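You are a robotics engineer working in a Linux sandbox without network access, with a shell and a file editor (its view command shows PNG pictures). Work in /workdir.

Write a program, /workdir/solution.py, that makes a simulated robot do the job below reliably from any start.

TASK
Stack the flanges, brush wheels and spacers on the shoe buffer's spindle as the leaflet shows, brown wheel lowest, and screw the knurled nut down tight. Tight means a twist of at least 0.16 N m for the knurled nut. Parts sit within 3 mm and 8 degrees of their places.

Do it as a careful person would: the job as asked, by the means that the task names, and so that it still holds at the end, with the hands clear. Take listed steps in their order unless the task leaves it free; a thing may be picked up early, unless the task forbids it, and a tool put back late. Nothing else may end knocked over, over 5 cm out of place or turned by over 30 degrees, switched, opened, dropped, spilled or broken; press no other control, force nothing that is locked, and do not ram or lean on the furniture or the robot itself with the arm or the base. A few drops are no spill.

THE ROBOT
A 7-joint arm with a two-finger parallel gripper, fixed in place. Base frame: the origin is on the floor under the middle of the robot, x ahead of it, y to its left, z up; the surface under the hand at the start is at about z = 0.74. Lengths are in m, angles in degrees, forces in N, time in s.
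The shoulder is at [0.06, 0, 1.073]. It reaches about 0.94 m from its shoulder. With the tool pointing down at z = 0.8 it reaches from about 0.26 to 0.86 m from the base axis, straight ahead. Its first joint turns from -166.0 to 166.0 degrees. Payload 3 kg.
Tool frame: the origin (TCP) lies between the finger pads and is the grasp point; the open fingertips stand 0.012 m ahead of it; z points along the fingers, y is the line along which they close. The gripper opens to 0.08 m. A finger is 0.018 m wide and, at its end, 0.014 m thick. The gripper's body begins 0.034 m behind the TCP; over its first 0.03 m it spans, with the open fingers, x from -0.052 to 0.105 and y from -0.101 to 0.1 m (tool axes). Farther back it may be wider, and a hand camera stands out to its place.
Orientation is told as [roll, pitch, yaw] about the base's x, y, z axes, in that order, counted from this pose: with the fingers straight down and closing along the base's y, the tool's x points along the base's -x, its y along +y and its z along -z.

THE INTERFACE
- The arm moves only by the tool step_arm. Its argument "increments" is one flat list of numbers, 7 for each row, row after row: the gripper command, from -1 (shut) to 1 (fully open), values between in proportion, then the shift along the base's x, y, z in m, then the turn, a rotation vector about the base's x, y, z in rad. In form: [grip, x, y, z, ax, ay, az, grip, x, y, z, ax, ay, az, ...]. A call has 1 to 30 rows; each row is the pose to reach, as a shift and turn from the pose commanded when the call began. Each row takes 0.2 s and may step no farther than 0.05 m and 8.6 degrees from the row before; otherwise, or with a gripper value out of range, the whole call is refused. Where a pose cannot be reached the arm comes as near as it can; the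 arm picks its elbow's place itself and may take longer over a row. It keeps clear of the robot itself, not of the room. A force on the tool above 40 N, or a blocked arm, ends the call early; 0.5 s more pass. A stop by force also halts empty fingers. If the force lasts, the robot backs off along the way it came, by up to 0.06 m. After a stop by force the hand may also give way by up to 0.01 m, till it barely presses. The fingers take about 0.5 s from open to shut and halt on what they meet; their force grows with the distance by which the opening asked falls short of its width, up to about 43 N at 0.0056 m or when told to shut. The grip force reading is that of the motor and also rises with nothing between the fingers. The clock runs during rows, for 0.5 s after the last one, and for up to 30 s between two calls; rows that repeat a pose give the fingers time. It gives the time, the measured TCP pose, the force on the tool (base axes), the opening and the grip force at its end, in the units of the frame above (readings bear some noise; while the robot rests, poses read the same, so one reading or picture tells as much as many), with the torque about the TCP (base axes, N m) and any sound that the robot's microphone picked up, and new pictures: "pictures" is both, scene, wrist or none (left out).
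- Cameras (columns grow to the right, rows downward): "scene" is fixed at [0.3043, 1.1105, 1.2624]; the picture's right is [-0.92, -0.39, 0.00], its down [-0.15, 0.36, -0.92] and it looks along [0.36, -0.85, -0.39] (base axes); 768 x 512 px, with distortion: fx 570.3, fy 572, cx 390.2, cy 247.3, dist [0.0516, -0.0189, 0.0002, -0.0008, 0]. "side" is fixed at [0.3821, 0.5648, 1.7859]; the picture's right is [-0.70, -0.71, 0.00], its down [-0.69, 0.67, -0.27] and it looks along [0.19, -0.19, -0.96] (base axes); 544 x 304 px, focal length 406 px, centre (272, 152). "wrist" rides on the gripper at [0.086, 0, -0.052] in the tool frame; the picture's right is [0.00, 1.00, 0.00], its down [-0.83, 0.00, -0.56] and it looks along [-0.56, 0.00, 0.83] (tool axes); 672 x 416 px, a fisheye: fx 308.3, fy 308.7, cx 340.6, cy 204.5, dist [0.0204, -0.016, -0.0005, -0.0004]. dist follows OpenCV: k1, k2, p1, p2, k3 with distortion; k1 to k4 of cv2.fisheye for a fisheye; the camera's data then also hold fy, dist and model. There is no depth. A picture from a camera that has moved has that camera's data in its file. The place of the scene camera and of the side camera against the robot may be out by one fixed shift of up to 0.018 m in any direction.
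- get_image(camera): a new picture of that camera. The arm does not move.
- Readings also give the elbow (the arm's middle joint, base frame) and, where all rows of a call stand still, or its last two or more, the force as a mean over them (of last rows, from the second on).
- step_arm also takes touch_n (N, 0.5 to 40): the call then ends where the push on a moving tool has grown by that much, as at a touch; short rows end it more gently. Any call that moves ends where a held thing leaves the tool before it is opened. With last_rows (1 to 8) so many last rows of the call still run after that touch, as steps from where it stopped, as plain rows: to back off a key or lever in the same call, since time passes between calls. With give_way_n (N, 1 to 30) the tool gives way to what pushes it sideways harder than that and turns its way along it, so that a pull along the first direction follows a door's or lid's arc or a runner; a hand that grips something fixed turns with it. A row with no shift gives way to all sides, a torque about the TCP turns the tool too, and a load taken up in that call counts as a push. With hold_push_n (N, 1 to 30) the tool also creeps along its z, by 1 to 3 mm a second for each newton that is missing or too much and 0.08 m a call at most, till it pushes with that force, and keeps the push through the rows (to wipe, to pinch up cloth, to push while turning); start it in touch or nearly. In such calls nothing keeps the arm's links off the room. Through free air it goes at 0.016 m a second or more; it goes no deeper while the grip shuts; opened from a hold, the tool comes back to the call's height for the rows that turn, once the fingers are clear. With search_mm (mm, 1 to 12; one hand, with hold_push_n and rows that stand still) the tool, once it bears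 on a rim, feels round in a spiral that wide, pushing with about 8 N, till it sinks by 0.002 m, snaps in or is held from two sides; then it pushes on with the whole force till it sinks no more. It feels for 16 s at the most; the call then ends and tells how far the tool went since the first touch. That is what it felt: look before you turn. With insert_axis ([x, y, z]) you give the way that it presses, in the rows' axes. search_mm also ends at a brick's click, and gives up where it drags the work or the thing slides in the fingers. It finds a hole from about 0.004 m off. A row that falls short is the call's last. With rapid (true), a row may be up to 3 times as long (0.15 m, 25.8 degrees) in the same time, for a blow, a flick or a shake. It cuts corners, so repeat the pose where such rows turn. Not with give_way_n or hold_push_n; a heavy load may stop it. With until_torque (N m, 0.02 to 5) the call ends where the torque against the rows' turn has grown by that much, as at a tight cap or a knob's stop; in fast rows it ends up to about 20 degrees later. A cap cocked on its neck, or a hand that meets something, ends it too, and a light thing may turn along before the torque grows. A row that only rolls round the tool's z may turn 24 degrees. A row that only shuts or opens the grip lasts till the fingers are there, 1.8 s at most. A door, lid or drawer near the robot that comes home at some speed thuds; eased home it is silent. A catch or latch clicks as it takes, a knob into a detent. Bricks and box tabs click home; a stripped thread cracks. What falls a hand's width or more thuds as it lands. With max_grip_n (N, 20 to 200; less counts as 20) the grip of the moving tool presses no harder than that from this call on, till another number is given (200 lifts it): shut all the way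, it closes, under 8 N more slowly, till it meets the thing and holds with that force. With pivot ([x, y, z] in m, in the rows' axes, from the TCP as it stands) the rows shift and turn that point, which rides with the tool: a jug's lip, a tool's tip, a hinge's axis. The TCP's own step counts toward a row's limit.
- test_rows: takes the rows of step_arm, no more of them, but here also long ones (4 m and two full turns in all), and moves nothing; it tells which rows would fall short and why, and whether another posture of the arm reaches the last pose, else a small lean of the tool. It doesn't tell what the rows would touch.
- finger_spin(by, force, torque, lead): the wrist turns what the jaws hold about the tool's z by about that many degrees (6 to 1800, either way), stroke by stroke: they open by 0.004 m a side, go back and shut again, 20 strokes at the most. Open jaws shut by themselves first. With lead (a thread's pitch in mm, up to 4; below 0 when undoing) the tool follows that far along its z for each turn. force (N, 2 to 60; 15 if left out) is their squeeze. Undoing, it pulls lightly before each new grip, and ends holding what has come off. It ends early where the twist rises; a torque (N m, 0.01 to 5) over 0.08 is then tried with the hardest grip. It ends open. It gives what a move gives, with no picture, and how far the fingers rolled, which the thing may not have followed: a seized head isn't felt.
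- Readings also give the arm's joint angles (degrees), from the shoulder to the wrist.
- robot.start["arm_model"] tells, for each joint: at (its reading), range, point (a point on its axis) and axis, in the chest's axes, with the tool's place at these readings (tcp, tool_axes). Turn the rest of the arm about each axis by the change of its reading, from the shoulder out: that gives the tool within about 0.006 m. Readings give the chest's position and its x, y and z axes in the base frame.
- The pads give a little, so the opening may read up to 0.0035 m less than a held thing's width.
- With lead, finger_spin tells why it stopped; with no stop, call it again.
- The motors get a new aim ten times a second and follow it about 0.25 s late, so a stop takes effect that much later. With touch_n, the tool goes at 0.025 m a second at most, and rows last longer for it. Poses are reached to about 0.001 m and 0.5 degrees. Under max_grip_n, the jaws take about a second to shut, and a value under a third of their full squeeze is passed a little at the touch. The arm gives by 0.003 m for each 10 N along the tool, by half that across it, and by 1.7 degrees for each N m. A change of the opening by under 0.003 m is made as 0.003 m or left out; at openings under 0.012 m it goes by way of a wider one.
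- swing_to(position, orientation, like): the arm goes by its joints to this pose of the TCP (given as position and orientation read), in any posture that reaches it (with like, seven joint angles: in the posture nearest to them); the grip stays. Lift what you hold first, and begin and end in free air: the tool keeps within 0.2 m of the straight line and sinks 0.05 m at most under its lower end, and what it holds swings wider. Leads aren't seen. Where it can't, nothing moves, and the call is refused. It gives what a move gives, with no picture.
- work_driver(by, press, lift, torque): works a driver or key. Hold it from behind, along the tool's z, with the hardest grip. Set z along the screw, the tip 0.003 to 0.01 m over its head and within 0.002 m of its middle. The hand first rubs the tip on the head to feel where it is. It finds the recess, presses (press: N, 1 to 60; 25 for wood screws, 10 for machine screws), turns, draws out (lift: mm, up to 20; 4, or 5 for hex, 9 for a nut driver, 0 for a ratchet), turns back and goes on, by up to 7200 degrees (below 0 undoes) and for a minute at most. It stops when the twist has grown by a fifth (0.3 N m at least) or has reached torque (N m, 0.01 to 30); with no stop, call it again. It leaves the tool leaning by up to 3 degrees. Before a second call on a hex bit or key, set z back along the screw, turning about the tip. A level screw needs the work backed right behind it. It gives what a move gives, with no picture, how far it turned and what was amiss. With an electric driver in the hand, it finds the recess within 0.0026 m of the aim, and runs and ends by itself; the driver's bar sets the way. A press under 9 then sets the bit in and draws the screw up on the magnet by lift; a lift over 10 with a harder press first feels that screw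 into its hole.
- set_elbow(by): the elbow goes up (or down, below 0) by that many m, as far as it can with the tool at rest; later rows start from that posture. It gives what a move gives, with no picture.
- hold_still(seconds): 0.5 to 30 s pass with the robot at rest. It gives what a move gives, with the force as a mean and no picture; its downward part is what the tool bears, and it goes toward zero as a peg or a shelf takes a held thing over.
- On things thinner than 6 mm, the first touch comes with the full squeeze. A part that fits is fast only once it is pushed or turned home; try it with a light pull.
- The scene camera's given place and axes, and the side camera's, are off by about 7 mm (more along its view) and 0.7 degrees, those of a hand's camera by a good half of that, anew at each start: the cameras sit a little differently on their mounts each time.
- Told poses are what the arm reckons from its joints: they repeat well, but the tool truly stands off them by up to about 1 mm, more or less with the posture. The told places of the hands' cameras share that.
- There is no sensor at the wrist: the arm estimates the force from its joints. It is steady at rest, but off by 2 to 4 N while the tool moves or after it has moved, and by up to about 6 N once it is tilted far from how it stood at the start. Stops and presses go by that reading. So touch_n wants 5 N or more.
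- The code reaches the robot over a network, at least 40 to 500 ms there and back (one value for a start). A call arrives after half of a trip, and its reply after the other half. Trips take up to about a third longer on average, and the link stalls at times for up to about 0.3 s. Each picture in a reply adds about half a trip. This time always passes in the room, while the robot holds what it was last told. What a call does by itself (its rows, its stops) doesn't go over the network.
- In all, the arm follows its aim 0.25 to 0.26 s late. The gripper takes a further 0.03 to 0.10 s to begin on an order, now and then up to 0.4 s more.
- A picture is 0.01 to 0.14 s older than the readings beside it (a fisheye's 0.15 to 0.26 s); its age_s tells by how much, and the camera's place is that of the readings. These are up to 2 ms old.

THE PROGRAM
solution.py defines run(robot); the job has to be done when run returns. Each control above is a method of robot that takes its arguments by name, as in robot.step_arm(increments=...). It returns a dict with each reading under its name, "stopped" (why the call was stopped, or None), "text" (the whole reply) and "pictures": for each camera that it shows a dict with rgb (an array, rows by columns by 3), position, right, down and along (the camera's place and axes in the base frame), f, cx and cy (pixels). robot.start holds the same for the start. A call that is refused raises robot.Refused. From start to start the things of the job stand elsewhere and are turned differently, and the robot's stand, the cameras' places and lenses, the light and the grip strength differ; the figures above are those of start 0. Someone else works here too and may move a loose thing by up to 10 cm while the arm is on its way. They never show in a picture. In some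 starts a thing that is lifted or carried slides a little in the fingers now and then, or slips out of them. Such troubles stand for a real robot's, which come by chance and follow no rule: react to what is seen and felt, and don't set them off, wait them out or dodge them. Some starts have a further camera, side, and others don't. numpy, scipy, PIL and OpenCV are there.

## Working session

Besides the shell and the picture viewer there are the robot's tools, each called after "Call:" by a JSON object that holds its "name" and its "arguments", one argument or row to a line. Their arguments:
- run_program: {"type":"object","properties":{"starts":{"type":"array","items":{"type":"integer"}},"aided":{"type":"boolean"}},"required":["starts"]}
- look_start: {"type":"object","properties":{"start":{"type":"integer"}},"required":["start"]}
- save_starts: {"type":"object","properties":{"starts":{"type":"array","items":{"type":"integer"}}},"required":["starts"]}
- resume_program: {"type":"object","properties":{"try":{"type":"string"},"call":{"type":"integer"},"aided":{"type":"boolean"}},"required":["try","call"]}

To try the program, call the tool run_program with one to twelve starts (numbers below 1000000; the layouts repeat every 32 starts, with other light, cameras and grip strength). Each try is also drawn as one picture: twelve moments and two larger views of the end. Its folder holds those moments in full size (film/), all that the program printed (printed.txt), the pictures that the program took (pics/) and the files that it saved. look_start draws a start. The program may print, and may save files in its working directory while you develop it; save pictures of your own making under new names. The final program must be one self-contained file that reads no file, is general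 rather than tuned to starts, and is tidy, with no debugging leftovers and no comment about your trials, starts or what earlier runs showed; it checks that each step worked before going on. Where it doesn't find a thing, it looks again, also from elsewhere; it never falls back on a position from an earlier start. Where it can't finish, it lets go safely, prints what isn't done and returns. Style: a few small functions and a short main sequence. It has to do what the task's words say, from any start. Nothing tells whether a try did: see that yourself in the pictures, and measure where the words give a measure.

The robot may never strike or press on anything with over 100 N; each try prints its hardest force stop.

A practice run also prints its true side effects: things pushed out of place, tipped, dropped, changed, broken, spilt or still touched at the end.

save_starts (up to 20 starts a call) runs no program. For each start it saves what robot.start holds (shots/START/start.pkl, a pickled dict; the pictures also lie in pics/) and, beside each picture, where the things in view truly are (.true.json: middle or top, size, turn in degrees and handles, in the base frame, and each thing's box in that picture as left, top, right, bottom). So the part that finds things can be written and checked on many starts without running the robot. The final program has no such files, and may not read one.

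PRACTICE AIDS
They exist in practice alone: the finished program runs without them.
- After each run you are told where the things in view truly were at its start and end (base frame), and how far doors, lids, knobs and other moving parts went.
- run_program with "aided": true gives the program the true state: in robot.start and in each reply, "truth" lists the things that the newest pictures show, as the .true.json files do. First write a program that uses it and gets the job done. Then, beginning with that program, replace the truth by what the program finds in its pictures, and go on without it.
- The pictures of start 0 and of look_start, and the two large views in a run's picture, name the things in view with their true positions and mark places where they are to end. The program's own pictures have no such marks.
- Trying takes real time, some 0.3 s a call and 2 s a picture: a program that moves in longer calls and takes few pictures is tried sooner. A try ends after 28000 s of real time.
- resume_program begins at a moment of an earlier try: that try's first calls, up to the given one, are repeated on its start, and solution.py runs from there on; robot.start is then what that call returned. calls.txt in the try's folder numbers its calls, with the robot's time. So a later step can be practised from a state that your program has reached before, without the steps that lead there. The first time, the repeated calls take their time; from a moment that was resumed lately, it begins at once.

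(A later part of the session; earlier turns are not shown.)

View /workdir/dev/m_scene0.png

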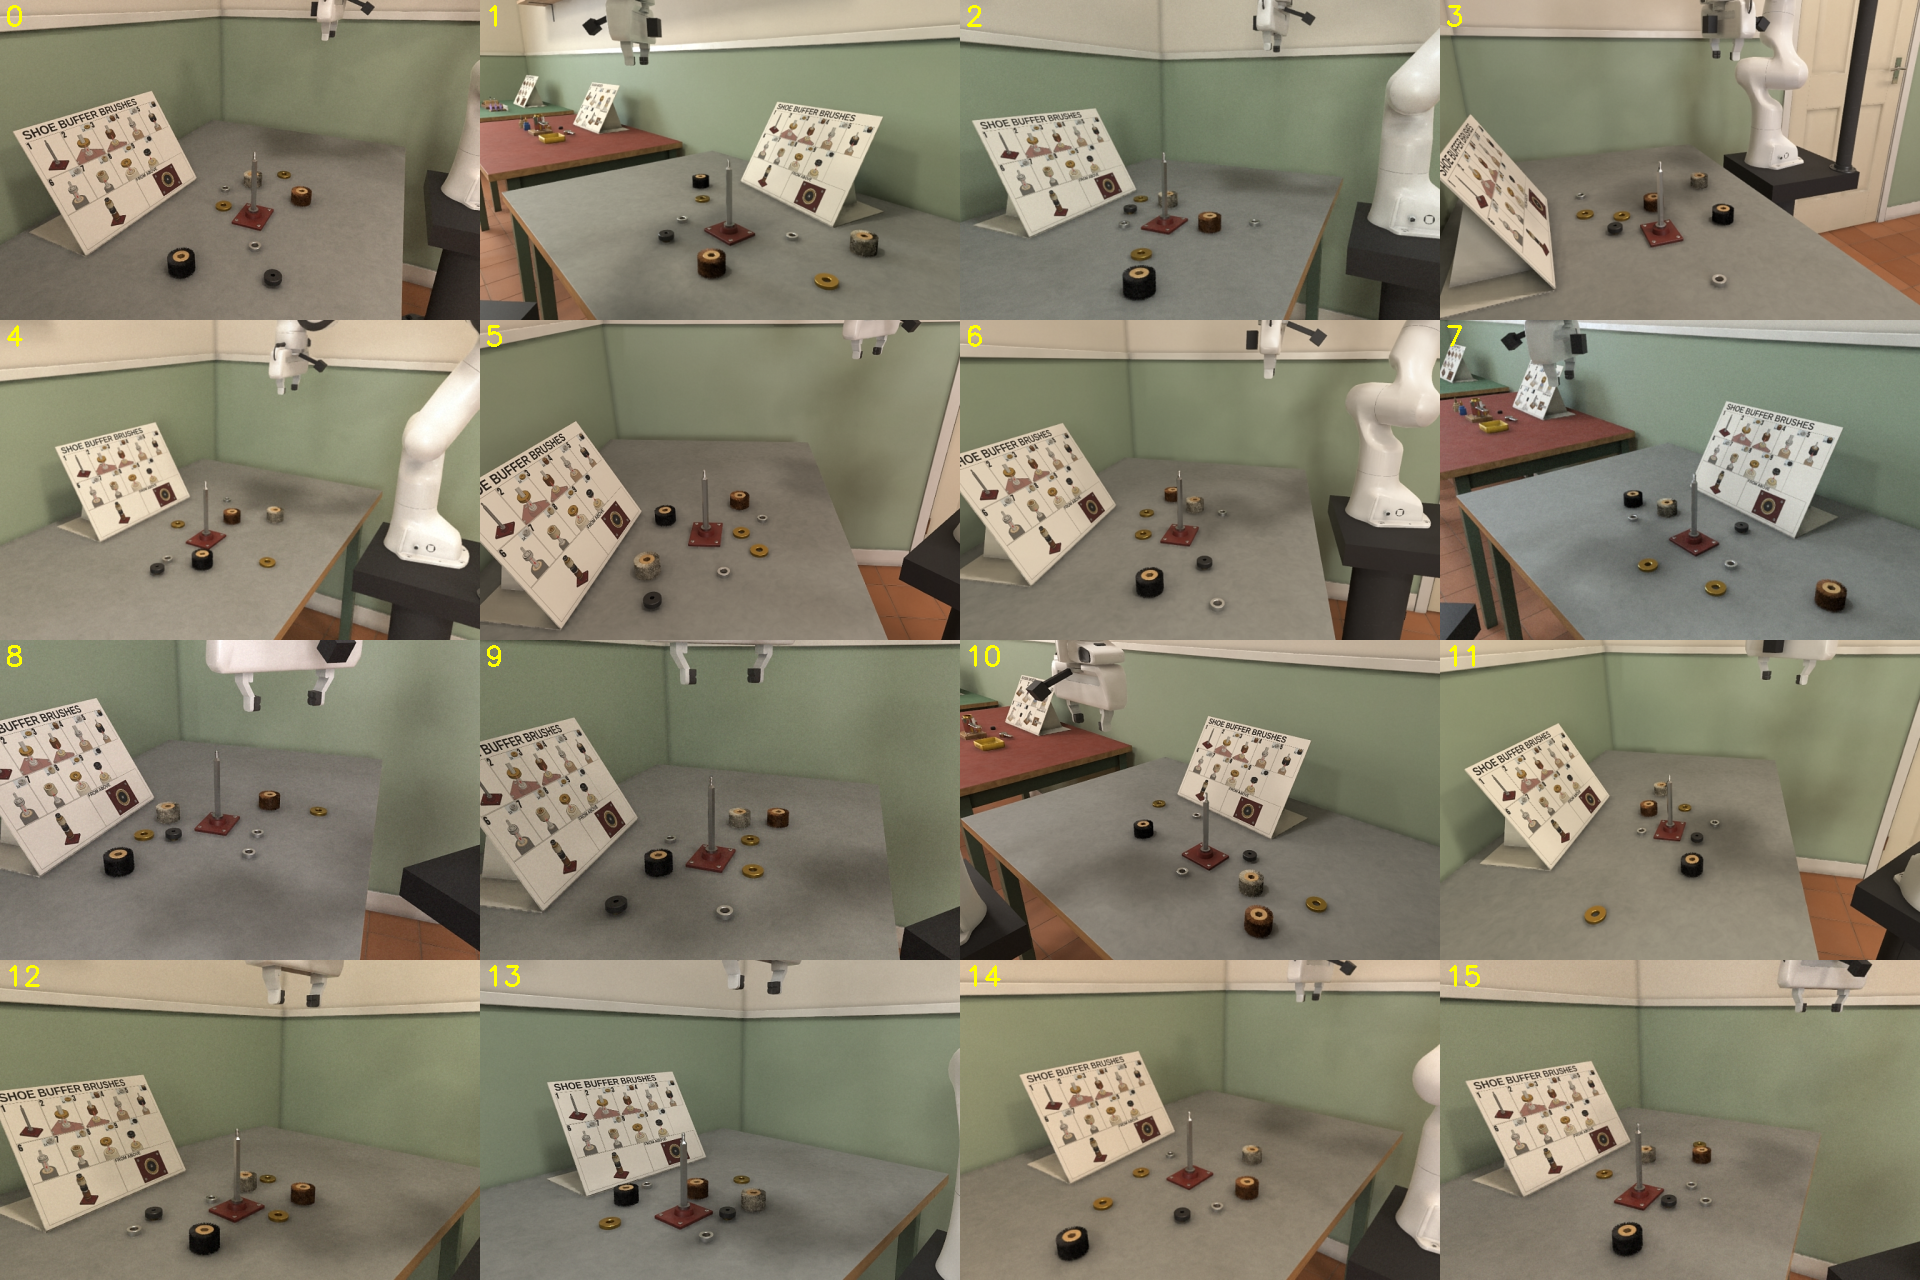

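View /workdir/dev/m_scene1.png

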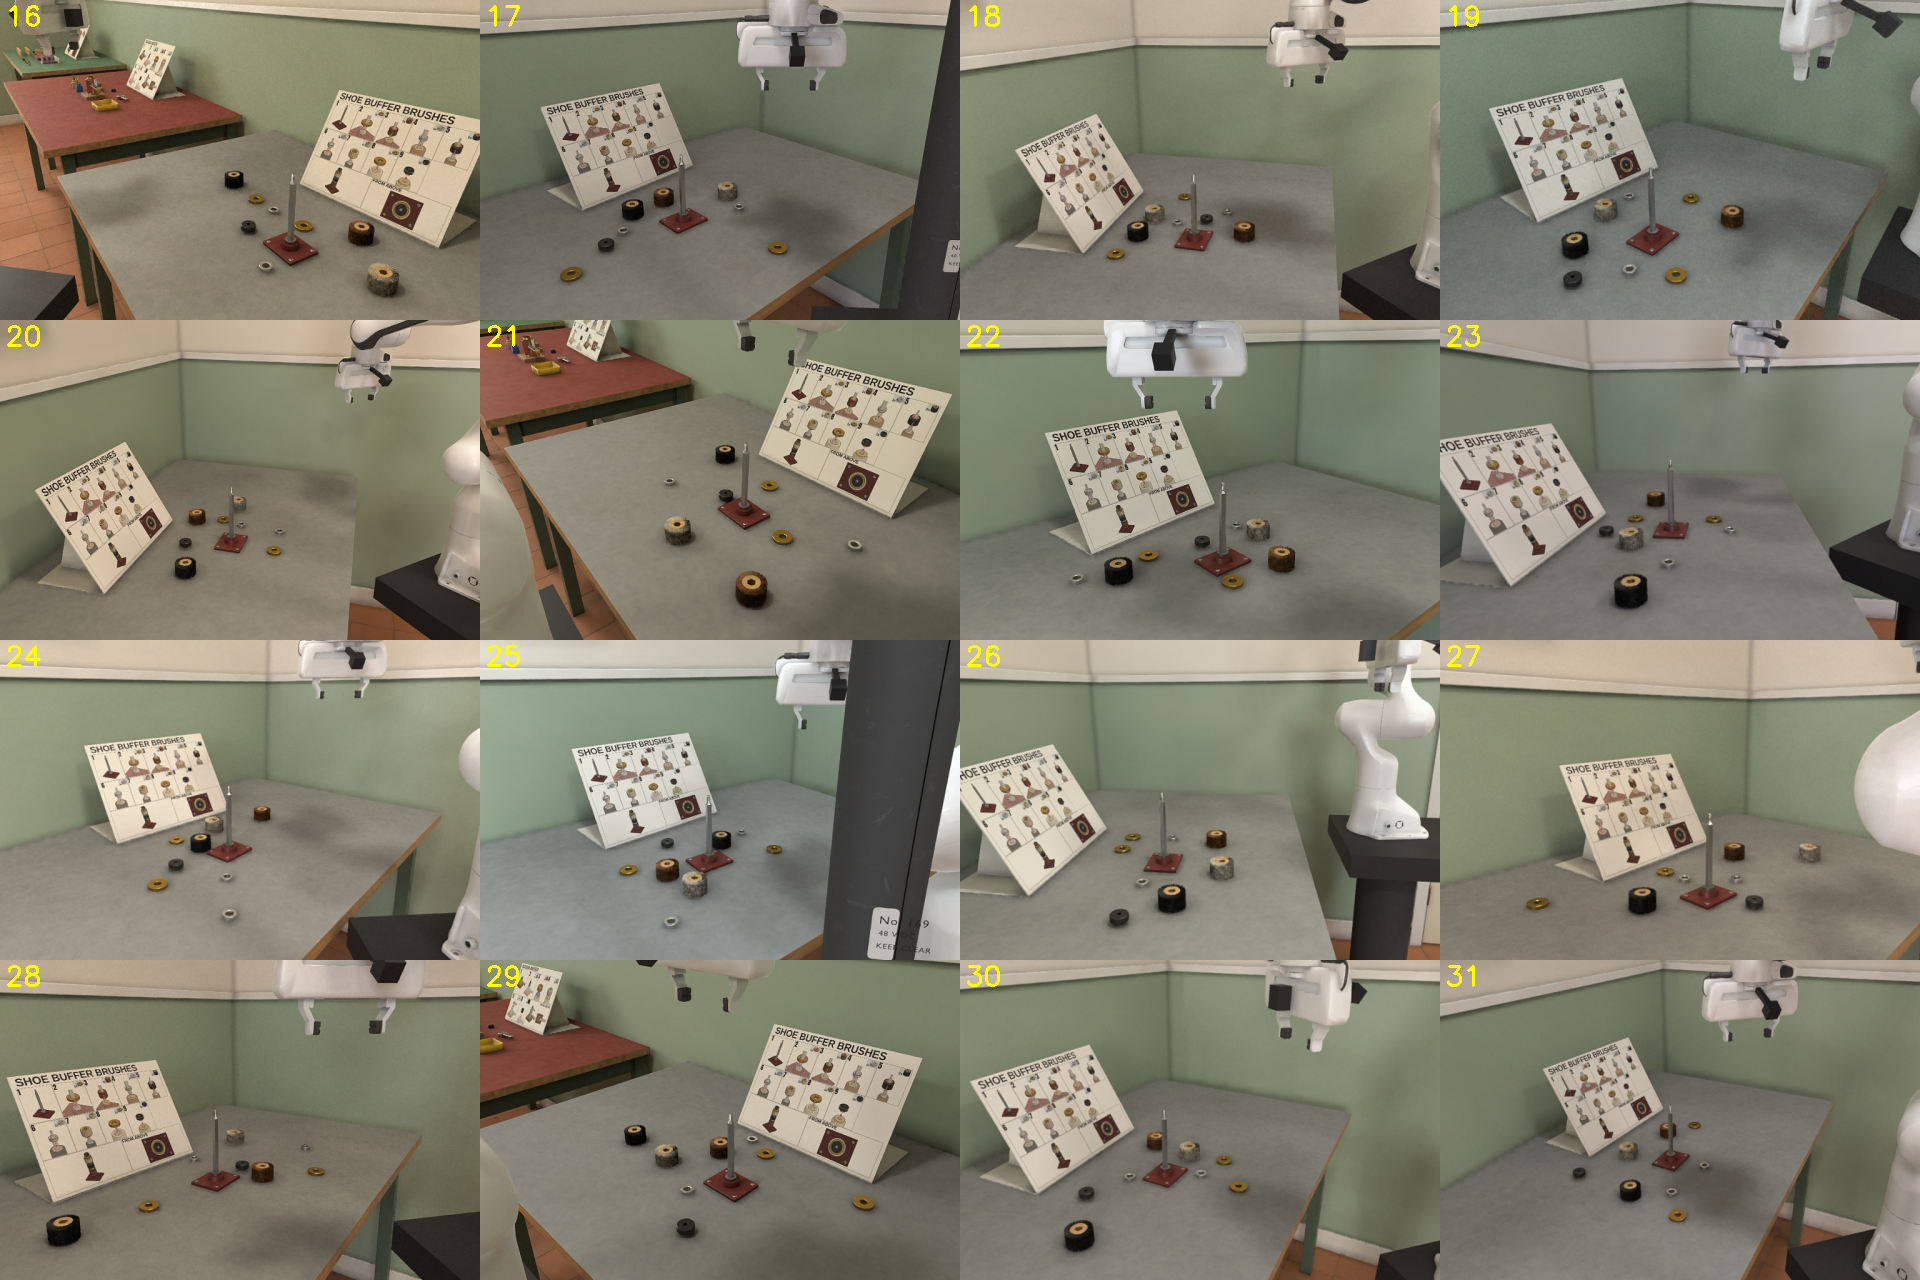

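View /workdir/dev/m_wrist0.png

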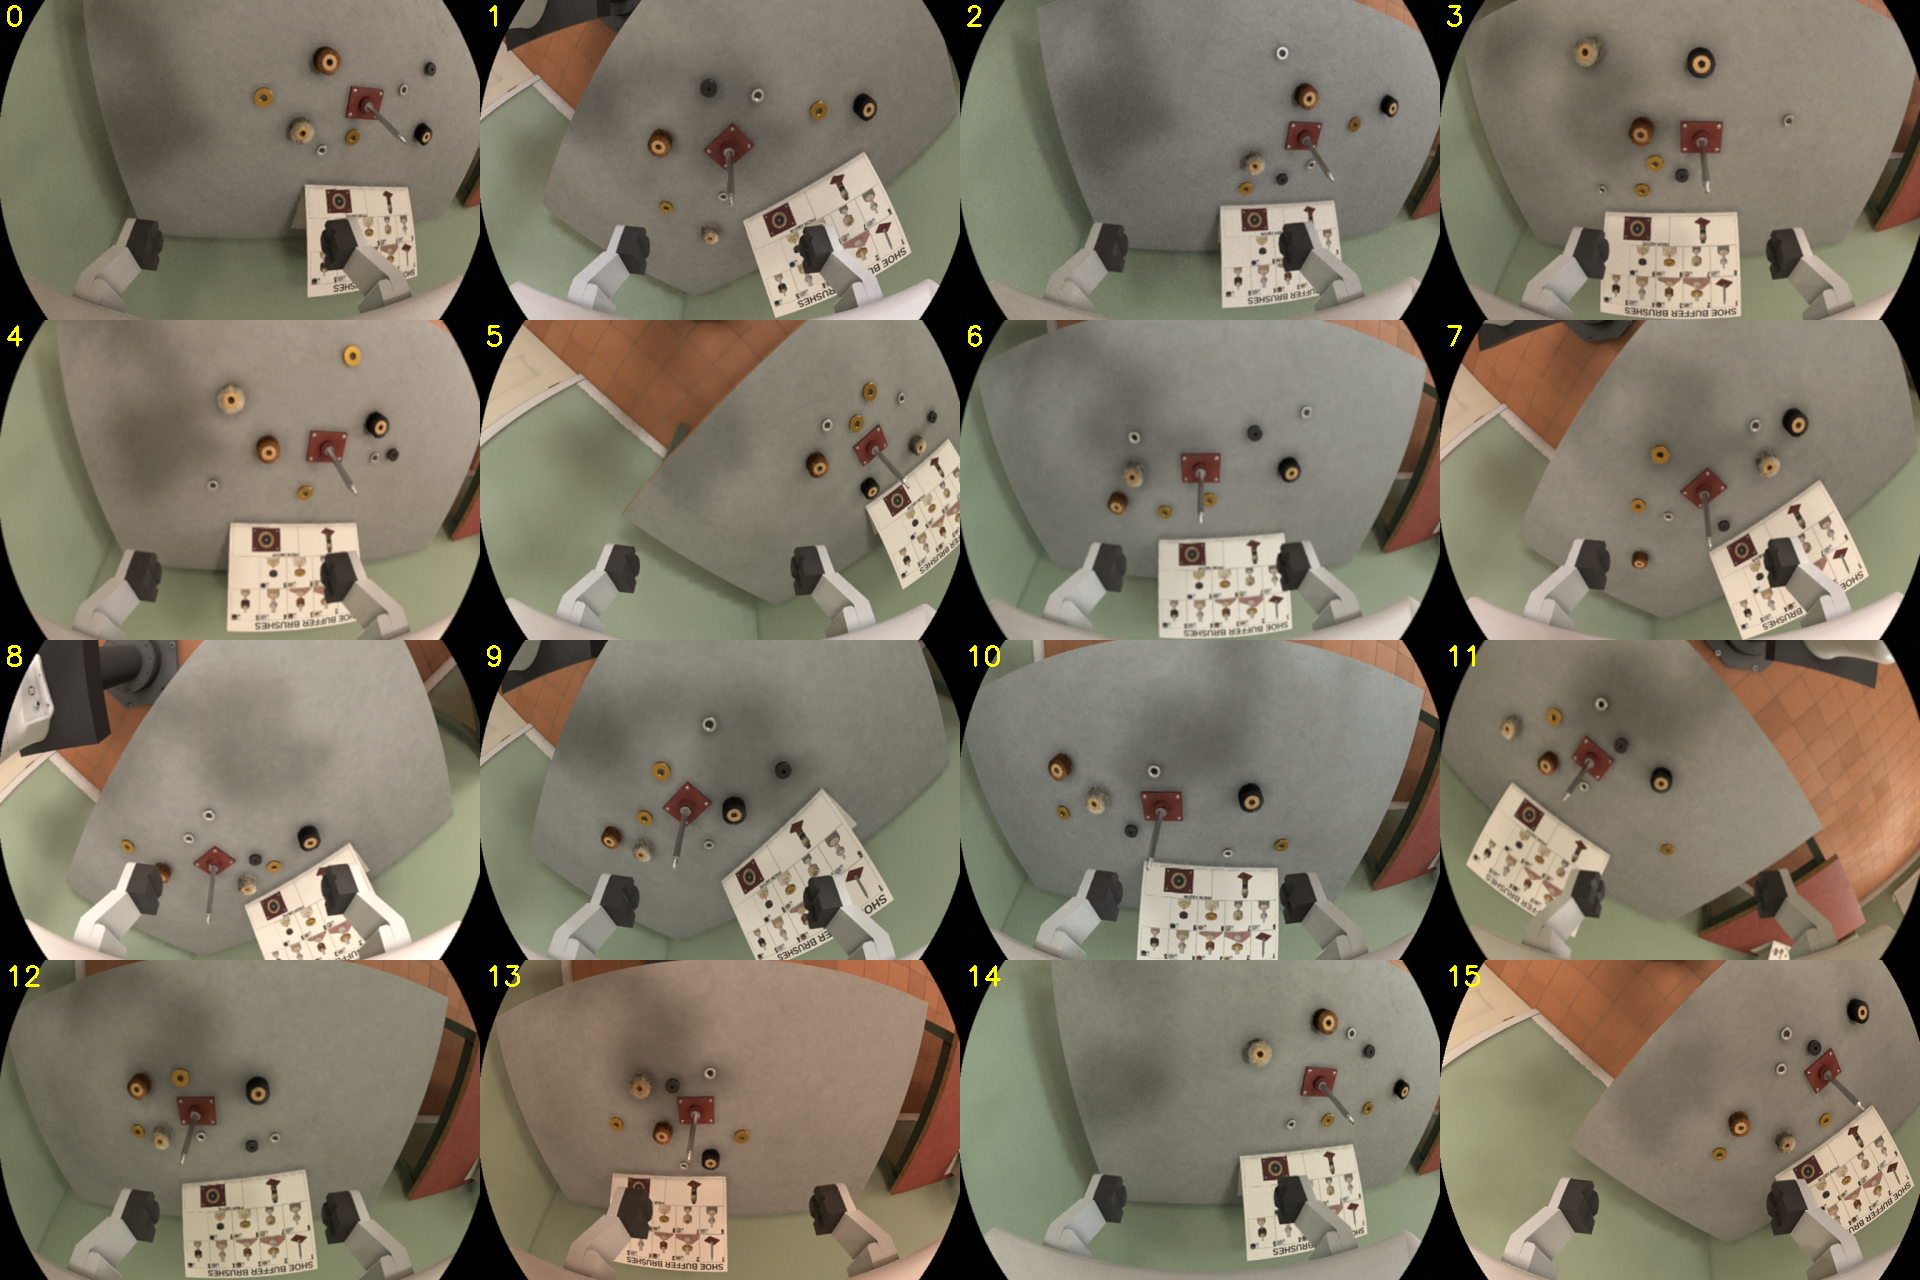

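```bash
cd /workdir; cat > dev/crop.py <<'E'
import sys,cv2
f=sys.argv[1]; x0,y0,x1,y1=map(int,sys.argv[2:6]); k=float(sys.argv[6]); out=sys.argv[7] if len(sys.argv)>7 else 'dev/crop.png'
im=cv2.imread(f)[y0:y1,x0:x1]
cv2.imwrite(out,cv2.resize(im,None,fx=k,fy=k,interpolation=cv2.INTER_CUBIC))
E
python3 dev/crop.py shots/21/pics/000_scene.png 430 50 768 330 4 dev/c1.png; python3 dev/crop.py shots/16/pics/000_scene.png 340 130 768 490 3.5 dev/c2.png
```

```text
(no output)
```

View /workdir/dev/c2.png

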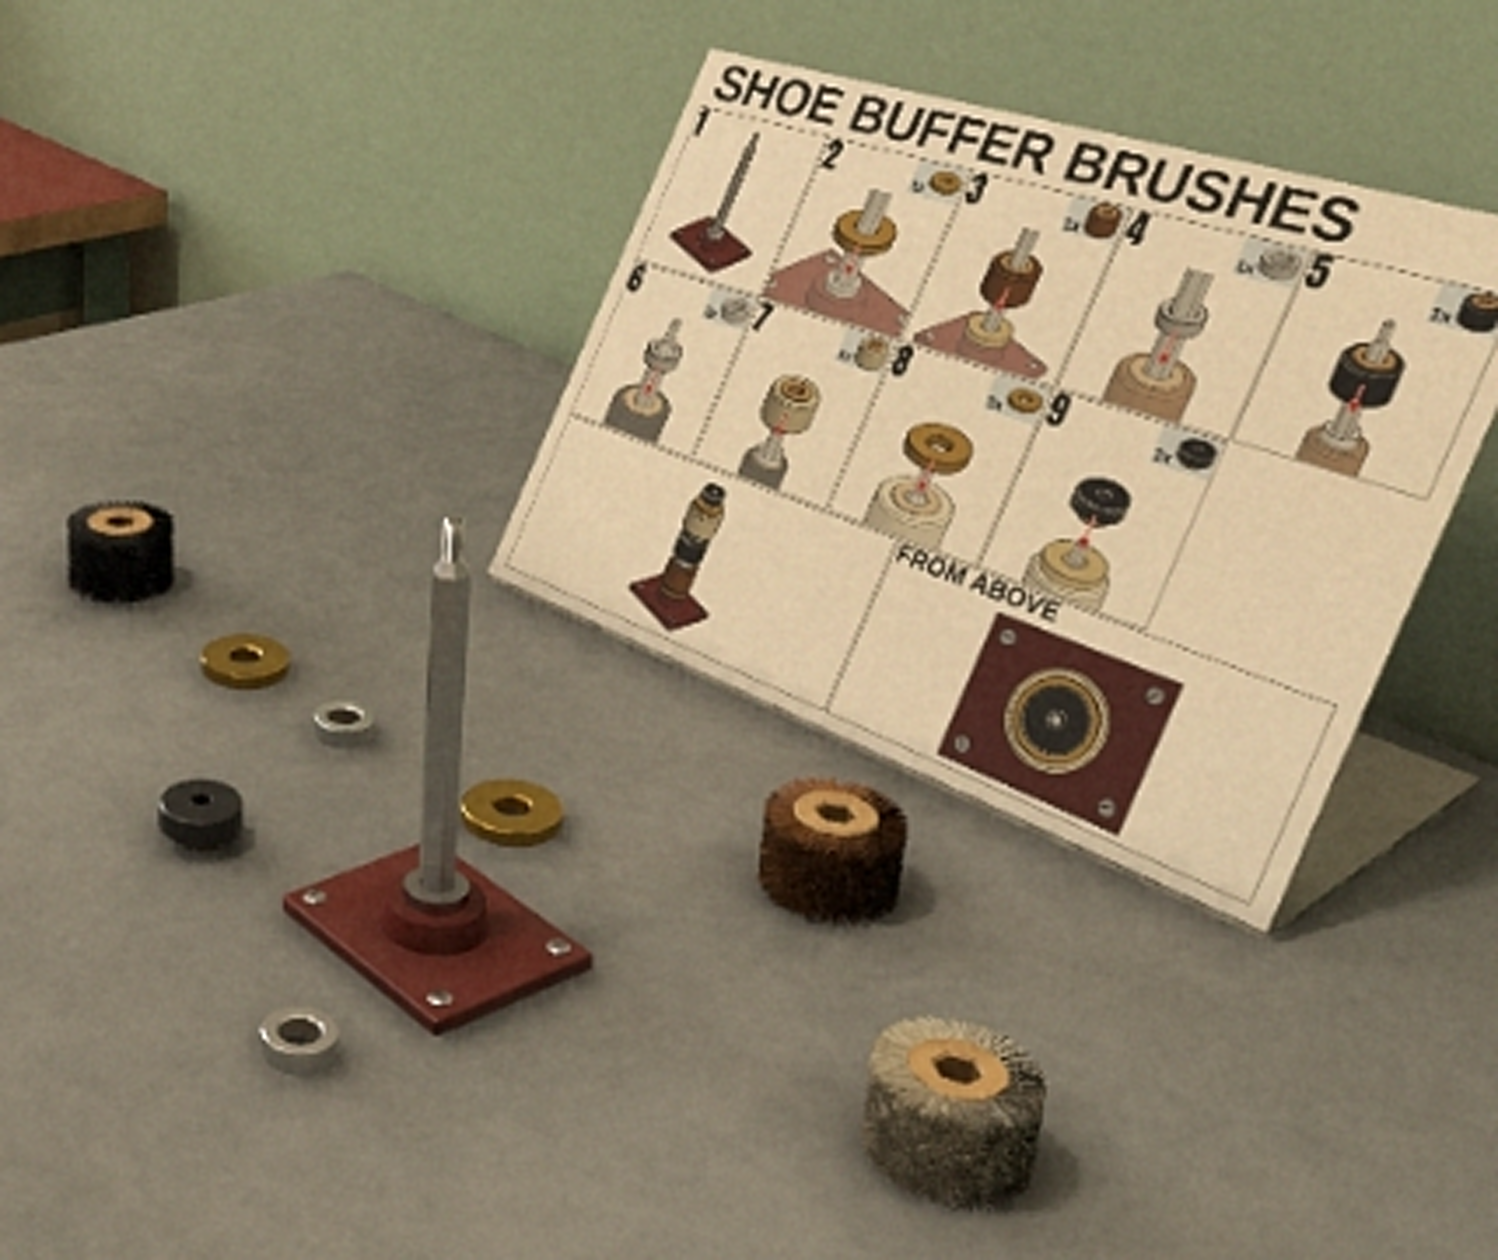

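```bash
cd /workdir; cat > dev/base.py <<'E'
import numpy as np, cv2, json
from scipy.spatial.transform import Rotation as Rot
R0=np.diag([-1.,1.,-1.])
def ori(r): return Rot.from_euler('xyz',r['orientation'],degrees=True).as_matrix()@R0
def down(yaw,tilt=0.):
    return Rot.from_euler('yz',[-tilt,yaw],degrees=True).as_matrix()@R0
def camR(c): 
    return np.array([c['right'],c['down'],c['along']],float).T
def project(c,P):
    q=(np.asarray(P,float)-np.asarray(c['position']))@camR(c)
    k=c.get('dist',[0]*5); fy=c.get('fy',c['f'])
    if c.get('model')=='fisheye':
        r=np.hypot(q[...,0],q[...,1])+1e-12; t=np.arctan2(r,q[...,2]); t2=t*t
        s=t*(1+t2*(k[0]+t2*(k[1]+t2*(k[2]+t2*k[3]))))/r
        x,y=q[...,0]*s,q[...,1]*s
    else:
        a,b=q[...,0]/q[...,2],q[...,1]/q[...,2]; r2=a*a+b*b
        s=1+r2*(k[0]+r2*(k[1]+r2*k[4]))
        x=a*s+2*k[2]*a*b+k[3]*(r2+2*a*a); y=b*s+k[2]*(r2+2*b*b)+2*k[3]*a*b
    return np.stack([x*c['f']+c['cx'],y*fy+c['cy']],-1)
def ray(c,uv):
    uv=np.asarray(uv,float); k=c.get('dist',[0]*5); fy=c.get('fy',c['f'])
    x,y=(uv[...,0]-c['cx'])/c['f'],(uv[...,1]-c['cy'])/fy
    if c.get('model')=='fisheye':
        r=np.hypot(x,y)+1e-12; t=r.copy()
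        for _ in range(8):
            t2=t*t; t=r/(1+t2*(k[0]+t2*(k[1]+t2*(k[2]+t2*k[3]))))
        d=np.stack([x/r*np.sin(t),y/r*np.sin(t),np.cos(t)],-1)
    else:
        a,b=x,y
        for _ in range(8):
            r2=a*a+b*b; s=1+r2*(k[0]+r2*(k[1]+r2*k[4]))
            a,b=(x-2*k[2]*a*b-k[3]*(r2+2*a*a))/s,(y-k[2]*(r2+2*b*b)-2*k[3]*a*b)/s
        d=np.stack([a,b,np.ones_like(a)],-1); d/=np.linalg.norm(d,axis=-1,keepdims=True)
    return d@camR(c).T
def onz(c,uv,z):
    d=ray(c,uv); p=np.asarray(c['position'])
    return p+d*((z-p[2])/d[...,2])[...,None]
def loadpic(f):
    c=json.load(open(f[:-4]+'.json')); c['rgb']=cv2.imread(f)[:,:,::-1].copy(); return c
class Arm:
    def __init__(s,robot):
        s.robot=robot; s.r=robot.start; s.p=np.array(s.r['position']); s.R=ori(s.r); s.g=1.
    def sync(s):
        s.p=np.array(s.r['position']); s.R=ori(s.r)
    def go(s,p=None,R=None,g=None,step=0.04,rot=7.,hold=0,**kw):
        p=s.p if p is None else np.array(p,float); R=s.R if R is None else R
        if g is not None: s.g=g
        while True:
            d=p-s.p; w=Rot.from_matrix(R@s.R.T).as_rotvec()
            n=max(1,int(np.ceil(max(np.linalg.norm(d)/step,np.degrees(np.linalg.norm(w))/rot)-1e-6)))
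            m=min(n,30-hold)
            rows=[[s.g,*(d*i/n),*(w*i/n)] for i in range(1,m+1)]
            k=dict(kw)
            if m==n: rows+=[rows[-1]]*hold
            else: k.pop('pictures',None)
            s.r=s.robot.step_arm(increments=[float(v) for r in rows for v in r],**k)
            if s.r['stopped']:
                s.sync(); return s.r
            s.p=s.p+d*m/n; s.R=Rot.from_rotvec(w*m/n).as_matrix()@s.R
            if m==n: return s.r
    def show(s,tag=''):
        r=s.r; print(tag,'t=%.1f'%r['clock'],'cmd',np.round(s.p,4),'pos',r['position'],r['orientation'],'F',r['ft_force'],'T',r['ft_torque'],'w',r['gripper_width'],r['grasp_force'],'|',r['stopped'])
E
cat > dev/sp.py <<'E'
import sys; sys.path.insert(0,'dev')
from base import *
import pickle
for i in range(32):
    s=pickle.load(open(f'shots/{i}/start.pkl','rb'))
    out=[]
    for cn in ['wrist','scene','side']:
        c=s['pictures'][cn]; im=cv2.GaussianBlur(c['rgb'],(0,0),1).astype(float)+3
        r,g,b=im[...,0],im[...,1],im[...,2]
        m=((r/g>1.6)&(g/b<1.3)).astype(np.uint8)
        n,l,st,ce=cv2.connectedComponentsWithStats(m)
        best=None
        for j in range(1,n):
            if st[j,4]<60: continue
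            v,u=np.nonzero(l==j); P=onz(c,np.stack([u,v],1),0.746)[:,:2]
            rc=cv2.minAreaRect((P*1000).astype(np.float32))
            e=abs(max(rc[1])-90)+abs(min(rc[1])-75)
            if best is None or e<best[0]: best=(e,rc)
        out.append(None if best is None else np.round([*best[1][0],*best[1][1],best[1][2]]).astype(int).tolist())
    tr=json.load(open(f'shots/{i}/pics/000_scene.true.json'))['things']
    sp=np.array(out[2][:2])/1000
    print(i,out,'rs=%.2f'%np.hypot(sp[0]-.06,sp[1]),len(tr),'maxr %.2f minr %.2f mind %.3f maxd %.3f'%(max(np.hypot(t['centre'][0]-.06,t['centre'][1]) for t in tr),min(np.hypot(t['centre'][0]-.06,t['centre'][1]) for t in tr),min(np.hypot(*(np.array(t['centre'][:2])-sp)) for t in tr),max(np.hypot(*(np.array(t['centre'][:2])-sp)) for t in tr)), set(tuple(t['size']) for t in tr).__len__(), min(t['foot_top_z'][0] for t in tr))
E
python3 dev/sp.py
```

```text
0 [[584, 368, 77, 99, 1], [601, 359, 81, 106, 1], [587, 363, 96, 76, 89]] rs=0.64 8 maxr 0.85 minr 0.50 mind 0.096 maxd 0.258 4 0.74
1 [[476, 499, 77, 96, 45], [484, 501, 79, 100, 44], [471, 513, 76, 95, 45]] rs=0.66 8 maxr 0.89 minr 0.52 mind 0.135 maxd 0.347 4 0.74
2 [[587, 265, 74, 95, 1], [580, 270, 79, 102, 0], [586, 267, 69, 88, 1]] rs=0.59 8 maxr 0.71 minr 0.37 mind 0.107 maxd 0.308 4 0.74
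3 [[590, 377, 96, 76, 90], [577, 357, 105, 78, 90], [583, 362, 92, 71, 90]] rs=0.64 8 maxr 0.76 minr 0.35 mind 0.116 maxd 0.322 4 0.74
4 [[593, 272, 77, 99, 1], [605, 272, 82, 104, 1], [601, 271, 94, 74, 88]] rs=0.61 8 maxr 0.72 minr 0.42 mind 0.130 maxd 0.310 4 0.74
5 [[539, 495, 77, 95, 45], [546, 501, 80, 106, 45], [540, 501, 78, 98, 45]] rs=0.69 8 maxr 0.83 minr 0.55 mind 0.088 maxd 0.258 4 0.74
6 [[587, 268, 93, 73, 90], [584, 284, 78, 103, 0], [593, 283, 71, 91, 2]] rs=0.60 8 maxr 0.73 minr 0.46 mind 0.095 maxd 0.285 4 0.74
7 [[570, 467, 77, 95, 45], [586, 482, 79, 102, 45], [579, 479, 77, 96, 44]] rs=0.71 8 maxr 0.84 minr 0.55 mind 0.134 maxd 0.352 4 0.74
8 [[503, 463, 77, 98, 44], [559, 445, 84, 113, 45], [509, 468, 74, 95, 45]] rs=0.65 8 maxr 0.80 minr 0.45 mind 0.110 maxd 0.272 4 0.74
9 [[509, 398, 78, 98, 46], [552, 373, 86, 118, 45], [513, 405, 74, 94, 45]] rs=0.61 8 maxr 0.73 minr 0.50 mind 0.107 maxd 0.265 4 0.74
10 [[589, -231, 96, 76, 90], [577, -241, 100, 79, 90], [591, -234, 74, 94, 0]] rs=0.58 8 maxr 0.77 minr 0.49 mind 0.095 maxd 0.354 4 0.74
11 [[403, -586, 96, 78, 45], [398, -593, 105, 79, 46], [399, -576, 94, 72, 45]] rs=0.67 8 maxr 0.85 minr 0.55 mind 0.086 maxd 0.357 4 0.74
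12 [[579, 169, 94, 58, 89], [599, 195, 58, 85, 89], [592, 170, 72, 94, 0]] rs=0.56 8 maxr 0.72 minr 0.45 mind 0.075 maxd 0.226 4 0.74
13 [[591, 171, 99, 79, 90], [612, 163, 103, 84, 90], [596, 180, 95, 75, 89]] rs=0.57 8 maxr 0.73 minr 0.45 mind 0.105 maxd 0.265 4 0.74
14 [[592, 163, 73, 96, 1], [582, 176, 103, 82, 90], [610, 157, 97, 76, 90]] rs=0.57 8 maxr 0.74 minr 0.40 mind 0.118 maxd 0.364 4 0.74
15 [[503, 469, 81, 99, 45], [513, 464, 81, 105, 46], [509, 467, 69, 91, 46]] rs=0.65 8 maxr 0.80 minr 0.49 mind 0.080 maxd 0.374 4 0.74
16 [[580, 394, 76, 96, 42], [580, 394, 81, 98, 45], [575, 397, 74, 95, 45]] rs=0.65 8 maxr 0.82 minr 0.57 mind 0.090 maxd 0.347 4 0.74
17 [[472, 501, 78, 96, 45], [472, 496, 82, 100, 45], [474, 497, 70, 92, 44]] rs=0.65 8 maxr 0.78 minr 0.40 mind 0.125 maxd 0.315 4 0.74
18 [[472, 427, 79, 97, 45], [463, 434, 77, 102, 46], [471, 438, 72, 94, 44]] rs=0.60 8 maxr 0.78 minr 0.47 mind 0.113 maxd 0.295 4 0.74
19 [[591, 366, 94, 72, 90], [593, 374, 79, 100, 0], [592, 351, 73, 94, 1]] rs=0.64 8 maxr 0.82 minr 0.46 mind 0.140 maxd 0.229 4 0.74
20 [[506, 461, 79, 98, 45], [506, 479, 77, 101, 45], [507, 475, 75, 95, 45]] rs=0.65 8 maxr 0.81 minr 0.51 mind 0.127 maxd 0.260 4 0.74
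21 [[585, 179, 76, 102, 1], [591, 191, 117, 79, 90], [583, 168, 71, 92, 0]] rs=0.55 8 maxr 0.77 minr 0.38 mind 0.076 maxd 0.274 4 0.74
22 [[506, 401, 76, 97, 46], [498, 377, 79, 102, 45], [513, 406, 71, 94, 46]] rs=0.61 8 maxr 0.77 minr 0.52 mind 0.085 maxd 0.301 4 0.74
23 [[469, 437, 81, 102, 45], [536, 385, 81, 114, 46], [460, 430, 74, 94, 45]] rs=0.59 8 maxr 0.76 minr 0.45 mind 0.126 maxd 0.315 4 0.74
24 [[475, 425, 78, 94, 45], [500, 433, 89, 104, 44], [482, 440, 71, 92, 43]] rs=0.61 8 maxr 0.77 minr 0.46 mind 0.071 maxd 0.296 4 0.74
25 [[501, 406, 70, 92, 41], [495, 395, 78, 96, 45], [514, 402, 73, 92, 45]] rs=0.61 8 maxr 0.75 minr 0.46 mind 0.099 maxd 0.267 4 0.74
26 [[644, 315, 95, 76, 89], [628, 300, 103, 77, 90], [642, 317, 70, 91, 1]] rs=0.66 8 maxr 0.84 minr 0.50 mind 0.120 maxd 0.267 4 0.74
27 [[259, -578, 97, 78, 47], [255, -613, 110, 87, 45], [263, -585, 93, 73, 45]] rs=0.62 8 maxr 0.85 minr 0.54 mind 0.099 maxd 0.392 4 0.74
28 [[418, 533, 77, 95, 44], [474, 534, 86, 109, 45], [451, 541, 75, 95, 45]] rs=0.67 8 maxr 0.87 minr 0.46 mind 0.099 maxd 0.377 4 0.74
29 [[585, 68, 96, 74, 90], [586, 62, 80, 100, 0], [605, 80, 91, 73, 90]] rs=0.55 8 maxr 0.73 minr 0.36 mind 0.109 maxd 0.318 4 0.74
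30 [[497, -540, 95, 77, 46], [502, -563, 102, 80, 44], [508, -548, 93, 72, 45]] rs=0.71 8 maxr 0.84 minr 0.51 mind 0.086 maxd 0.302 4 0.74
31 [[608, 356, 78, 96, 46], [622, 353, 78, 102, 45], [611, 351, 73, 93, 44]] rs=0.65 8 maxr 0.85 minr 0.51 mind 0.099 maxd 0.285 4 0.74
```

```bash
cd /workdir; python3 -c "
import sys; sys.path.insert(0,'dev')
from base import *
c=loadpic('shots/0/pics/000_wrist.png')
for z in [0.88,0.9,0.92,0.94]: print(z,onz(c,[566,183],z))
c=loadpic('shots/0/pics/000_scene.png')
print(onz(c,[22,208],0.99),onz(c,[138,406],0.74),onz(c,[315,283],0.74))
"
cat > dev/e1.py <<'E'
def run(robot):
    a=Arm(robot)
    S=np.array([0.586,0.365,0.])
    print(a.r['text'])
    # leaflet
    a.go([0.80,0.40,1.05],down(0,10),pictures='wrist'); a.show('leaf')
    for yaw in [30,-30,90]:
        a.go(S+[0,0,1.02],down(yaw),hold=1,pictures='wrist'); a.show('sp')
        a.go(S+[0,0,0.965],down(yaw),hold=1,pictures='both'); a.show('sp')
    print(a.r['text'])
    a.go(S+[0,0,1.0],down(30))
    for P,yaw in [([0.496,0.242],0),([0.588,0.106],0),([0.468,0.571],60)]:
        a.go([*P,1.0],down(yaw))
        for z in [0.86,0.82,0.795]:
            a.go([*P,z],down(yaw),hold=1,pictures='wrist'); a.show('part')
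        a.go([*P,1.0],down(yaw))
E
cat dev/base.py dev/e1.py > solution.py
```

```text
0.88 [0.60558695 0.41244025 0.88      ]
0.9 [0.59434094 0.39210393 0.9       ]
0.92 [0.58309493 0.3717676  0.92      ]
0.94 [0.57184892 0.35143128 0.94      ]
[1.1022937  0.59265659 0.99      ] [0.89338031 0.64059077 0.74      ] [0.86098246 0.20601424 0.74      ]
```

Call:
{"name": "run_program", "arguments": {
  "starts": [0],
  "aided": true
}}

```text
start 0: the program ran to its end; ended at 43 s after 23 calls; force stops 0; side effects: none; picture: runs/004_start0/film.png
truly, at the start (base frame, m): brass flange middle [0.683, 0.356, 0.744], turned -142.0 degrees; brown brush wheel middle [0.496, 0.242, 0.758], turned -110.0 degrees; spacer middle [0.54, 0.486, 0.745], turned 33.0 degrees; black brush wheel middle [0.655, 0.612, 0.758], turned -154.0 degrees; spacer middle [0.72, 0.269, 0.745], turned 180.0 degrees; cream wool wheel middle [0.659, 0.2, 0.758], turned -70.0 degrees; brass flange middle [0.588, 0.106, 0.744], turned 89.0 degrees; knurled nut middle [0.468, 0.571, 0.749], turned -178.0 degrees
truly, at the end (base frame, m): brass flange middle [0.683, 0.356, 0.744], turned -142.0 degrees; brown brush wheel middle [0.496, 0.242, 0.758], turned -110.0 degrees; spacer middle [0.54, 0.486, 0.745], turned 33.0 degrees; black brush wheel middle [0.655, 0.612, 0.758], turned -154.0 degrees; spacer middle [0.72, 0.269, 0.745], turned 180.0 degrees; cream wool wheel middle [0.659, 0.2, 0.758], turned -70.0 degrees; brass flange middle [0.588, 0.106, 0.744], turned 89.0 degrees; knurled nut middle [0.468, 0.571, 0.749], turned -178.0 degrees
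5669, 0.3437, 1.0275] [-0.1, 0.6, 29.7] F [-0.8, -1.0, 1.0] T [0.08, -0.02, -0.1] w 0.08 0.1 | None
sp t=7.1 cmd [0.586 0.365 0.965] pos [0.5665, 0.3439, 0.9722] [-0.1, 0.7, 29.7] F [-0.1, 0.4, -0.2] T [0.0, -0.01, -0.21] w 0.08 0.1 | None
sp t=9.8 cmd [0.586 0.365 1.02 ] pos [0.5667, 0.3446, 1.0269] [0.0, 0.4, -30.1] F [1.4, -0.3, -0.4] T [0.06, 0.04, -0.26] w 0.08 0.1 | None
sp t=11.1 cmd [0.586 0.365 0.965] pos [0.5671, 0.344, 0.9728] [0.0, 0.4, -30.0] F [0.6, -0.6, -0.3] T [0.09, 0.09, -0.03] w 0.08 0.0 | None
sp t=15.6 cmd [0.586 0.365 1.02 ] pos [0.5672, 0.3441, 1.0272] [0.2, 0.7, 90.2] F [1.0, 1.0, -0.8] T [-0.06, 0.18, -0.23] w 0.08 0.2 | None
sp t=16.8 cmd [0.586 0.365 0.965] pos [0.5661, 0.3443, 0.9723] [0.2, 0.7, 90.0] F [1.0, 0.4, 0.6] T [-0.05, 0.12, -0.01] w 0.08 0.0 | None
clock: 16.8
position: [0.5661, 0.3443, 0.9723]
orientation: [0.2, 0.7, 90.0]
ft_force: [1.0, 0.4, 0.6]
ft_torque: [-0.05, 0.12, -0.01]
gripper_width: 0.08
grasp_force: 0.0
joint angles: [13.7, 18.5, 22.1, 110.5, -9.2, 53.2, -49.7]
elbow: [0.2202, 0.0709, 1.348]
joints allow a turn about the tool's z of: [170.0, -190.0]
chest position: [-0.0001, 0.0, 1.073]
chest axes: [[1.0, 0.0, 0.0], [0.0, 1.0, 0.0], [0.0, 0.0, 1.0]]
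part t=22.7 cmd [0.496 0.242 0.86 ] pos [0.4766, 0.2211, 0.8676] [-0.2, 0.6, -0.2] F [-0.2, -1.1, -0.6] T [0.22, -0.1, -0.13] w 0.08 0.1 | None
part t=23.9 cmd [0.496 0.242 0.82 ] pos [0.477, 0.221, 0.8274] [-0.1, 0.5, -0.2] F [-0.8, -0.7, 0.6] T [0.22, -0.24, 0.01] w 0.08 0.0 | None
part t=25.1 cmd [0.496 0.242 0.795] pos [0.4769, 0.2211, 0.8023] [-0.2, 0.6, -0.1] F [0.4, -0.9, 1.7] T [0.02, 0.03, -0.17] w 0.08 0.0 | None
part t=30.1 cmd [0.588 0.106 0.86 ] pos [0.569, 0.0848, 0.8673] [-0.2, 0.5, -0.2] F [-1.4, 0.0, 0.8] T [-0.08, -0.14, -0.31] w 0.08 0.0 | None
part t=31.2 cmd [0.588 0.106 0.82 ] pos [0.5692, 0.0857, 0.8276] [-0.2, 0.5, -0.2] F [-0.7, -2.1, -0.4] T [0.3, 0.03, -0.17] w 0.08 0.1 | None
part t=32.2 cmd [0.588 0.106 0.795] pos [0.5684, 0.0852, 0.8025] [-0.2, 0.6, -0.2] F [0.2, 0.0, -0.2] T [-0.08, 0.01, -0.13] w 0.08 0.1 | None
part t=39.1 cmd [0.468 0.571 0.86 ] pos [0.4488, 0.5504, 0.867] [-0.1, 0.7, 59.9] F [0.3, 0.1, 0.7] T [0.1, 0.02, -0.01] w 0.08 0.1 | None
part t=40.2 cmd [0.468 0.571 0.82 ] pos [0.449, 0.5497, 0.8275] [-0.1, 0.7, 59.8] F [0.7, -1.2, -0.1] T [0.11, 0.1, -0.14] w 0.08 0.0 | None
part t=41.2 cmd [0.468 0.571 0.795] pos [0.4489, 0.5502, 0.802] [-0.1, 0.7, 59.9] F [1.4, -2.4, 2.1] T [0.19, -0.02, -0.05] w 0.08 0.1 | None
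```

```bash
cd /workdir; head -20 runs/004_start0/printed.txt; ls runs/004_start0 runs/004_start0/pics; head -c 1500 runs/004_start0/calls.txt
```

```text
clock: 0.0
position: [0.4967, 0.0584, 1.1746]
orientation: [0.0, 0.0, 0.0]
ft_force: [0.0, 0.0, 0.0]
ft_torque: [0.0, 0.0, 0.0]
gripper_width: 0.08
grasp_force: 0.0
joint angles: [5.7, -21.7, 1.7, 126.1, 0.7, 75.6, 7.1]
elbow: [0.0202, -0.002, 1.397]
chest position: [-0.0001, 0.0, 1.073]
chest axes: [[1.0, 0.0, 0.0], [0.0, 1.0, 0.0], [0.0, 0.0, 1.0]]
leaf t=3.4 cmd [0.8  0.4  1.05] pos [0.7811, 0.3792, 1.057] [-0.1, -9.5, -0.2] F [-0.7, 0.4, 0.3] T [-0.08, -0.31, 0.0] w 0.08 0.1 | None
sp t=5.8 cmd [0.586 0.365 1.02 ] pos [0.5669, 0.3437, 1.0275] [-0.1, 0.6, 29.7] F [-0.8, -1.0, 1.0] T [0.08, -0.02, -0.1] w 0.08 0.1 | None
sp t=7.1 cmd [0.586 0.365 0.965] pos [0.5665, 0.3439, 0.9722] [-0.1, 0.7, 29.7] F [-0.1, 0.4, -0.2] T [0.0, -0.01, -0.21] w 0.08 0.1 | None
sp t=9.8 cmd [0.586 0.365 1.02 ] pos [0.5667, 0.3446, 1.0269] [0.0, 0.4, -30.1] F [1.4, -0.3, -0.4] T [0.06, 0.04, -0.26] w 0.08 0.1 | None
sp t=11.1 cmd [0.586 0.365 0.965] pos [0.5671, 0.344, 0.9728] [0.0, 0.4, -30.0] F [0.6, -0.6, -0.3] T [0.09, 0.09, -0.03] w 0.08 0.0 | None
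sp t=15.6 cmd [0.586 0.365 1.02 ] pos [0.5672, 0.3441, 1.0272] [0.2, 0.7, 90.2] F [1.0, 1.0, -0.8] T [-0.06, 0.18, -0.23] w 0.08 0.2 | None
sp t=16.8 cmd [0.586 0.365 0.965] pos [0.5661, 0.3443, 0.9723] [0.2, 0.7, 90.0] F [1.0, 0.4, 0.6] T [-0.05, 0.12, -0.01] w 0.08 0.0 | None
clock: 16.8
position: [0.5661, 0.3443, 0.9723]
runs/004_start0:
calls.txt
film
film.png
pics
printed.txt
solution.py

runs/004_start0/pics:
000_scene.json
000_scene.png
000_side.json
000_side.png
000_wrist.json
000_wrist.png
001_wrist.json
001_wrist.png
002_wrist.json
002_wrist.png
004_scene.json
004_scene.png
004_wrist.json
004_wrist.png
005_wrist.json
005_wrist.png
006_scene.json
006_scene.png
006_wrist.json
006_wrist.png
007_wrist.json
007_wrist.png
008_scene.json
008_scene.png
008_wrist.json
008_wrist.png
011_wrist.json
011_wrist.png
013_wrist.json
013_wrist.png
014_wrist.json
014_wrist.png
018_wrist.json
018_wrist.png
019_wrist.json
019_wrist.png
020_wrist.json
020_wrist.png
024_wrist.json
024_wrist.png
025_wrist.json
025_wrist.png
027_wrist.json
027_wrist.png
1 3.4 s step_arm
2 5.8 s step_arm
3 7.1 s step_arm
4 9.8 s step_arm
5 11.1 s step_arm
6 15.6 s step_arm
7 16.8 s step_arm
8 19.3 s step_arm
9 21.1 s step_arm
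10 22.7 s step_arm
11 23.9 s step_arm
12 25.1 s step_arm
13 26.9 s step_arm
14 28.6 s step_arm
15 30.1 s step_arm
16 31.2 s step_arm
17 32.2 s step_arm
18 34.3 s step_arm
19 37.5 s step_arm
20 39.1 s step_arm
21 40.2 s step_arm
22 41.2 s step_arm
23 43.1 s step_arm
```

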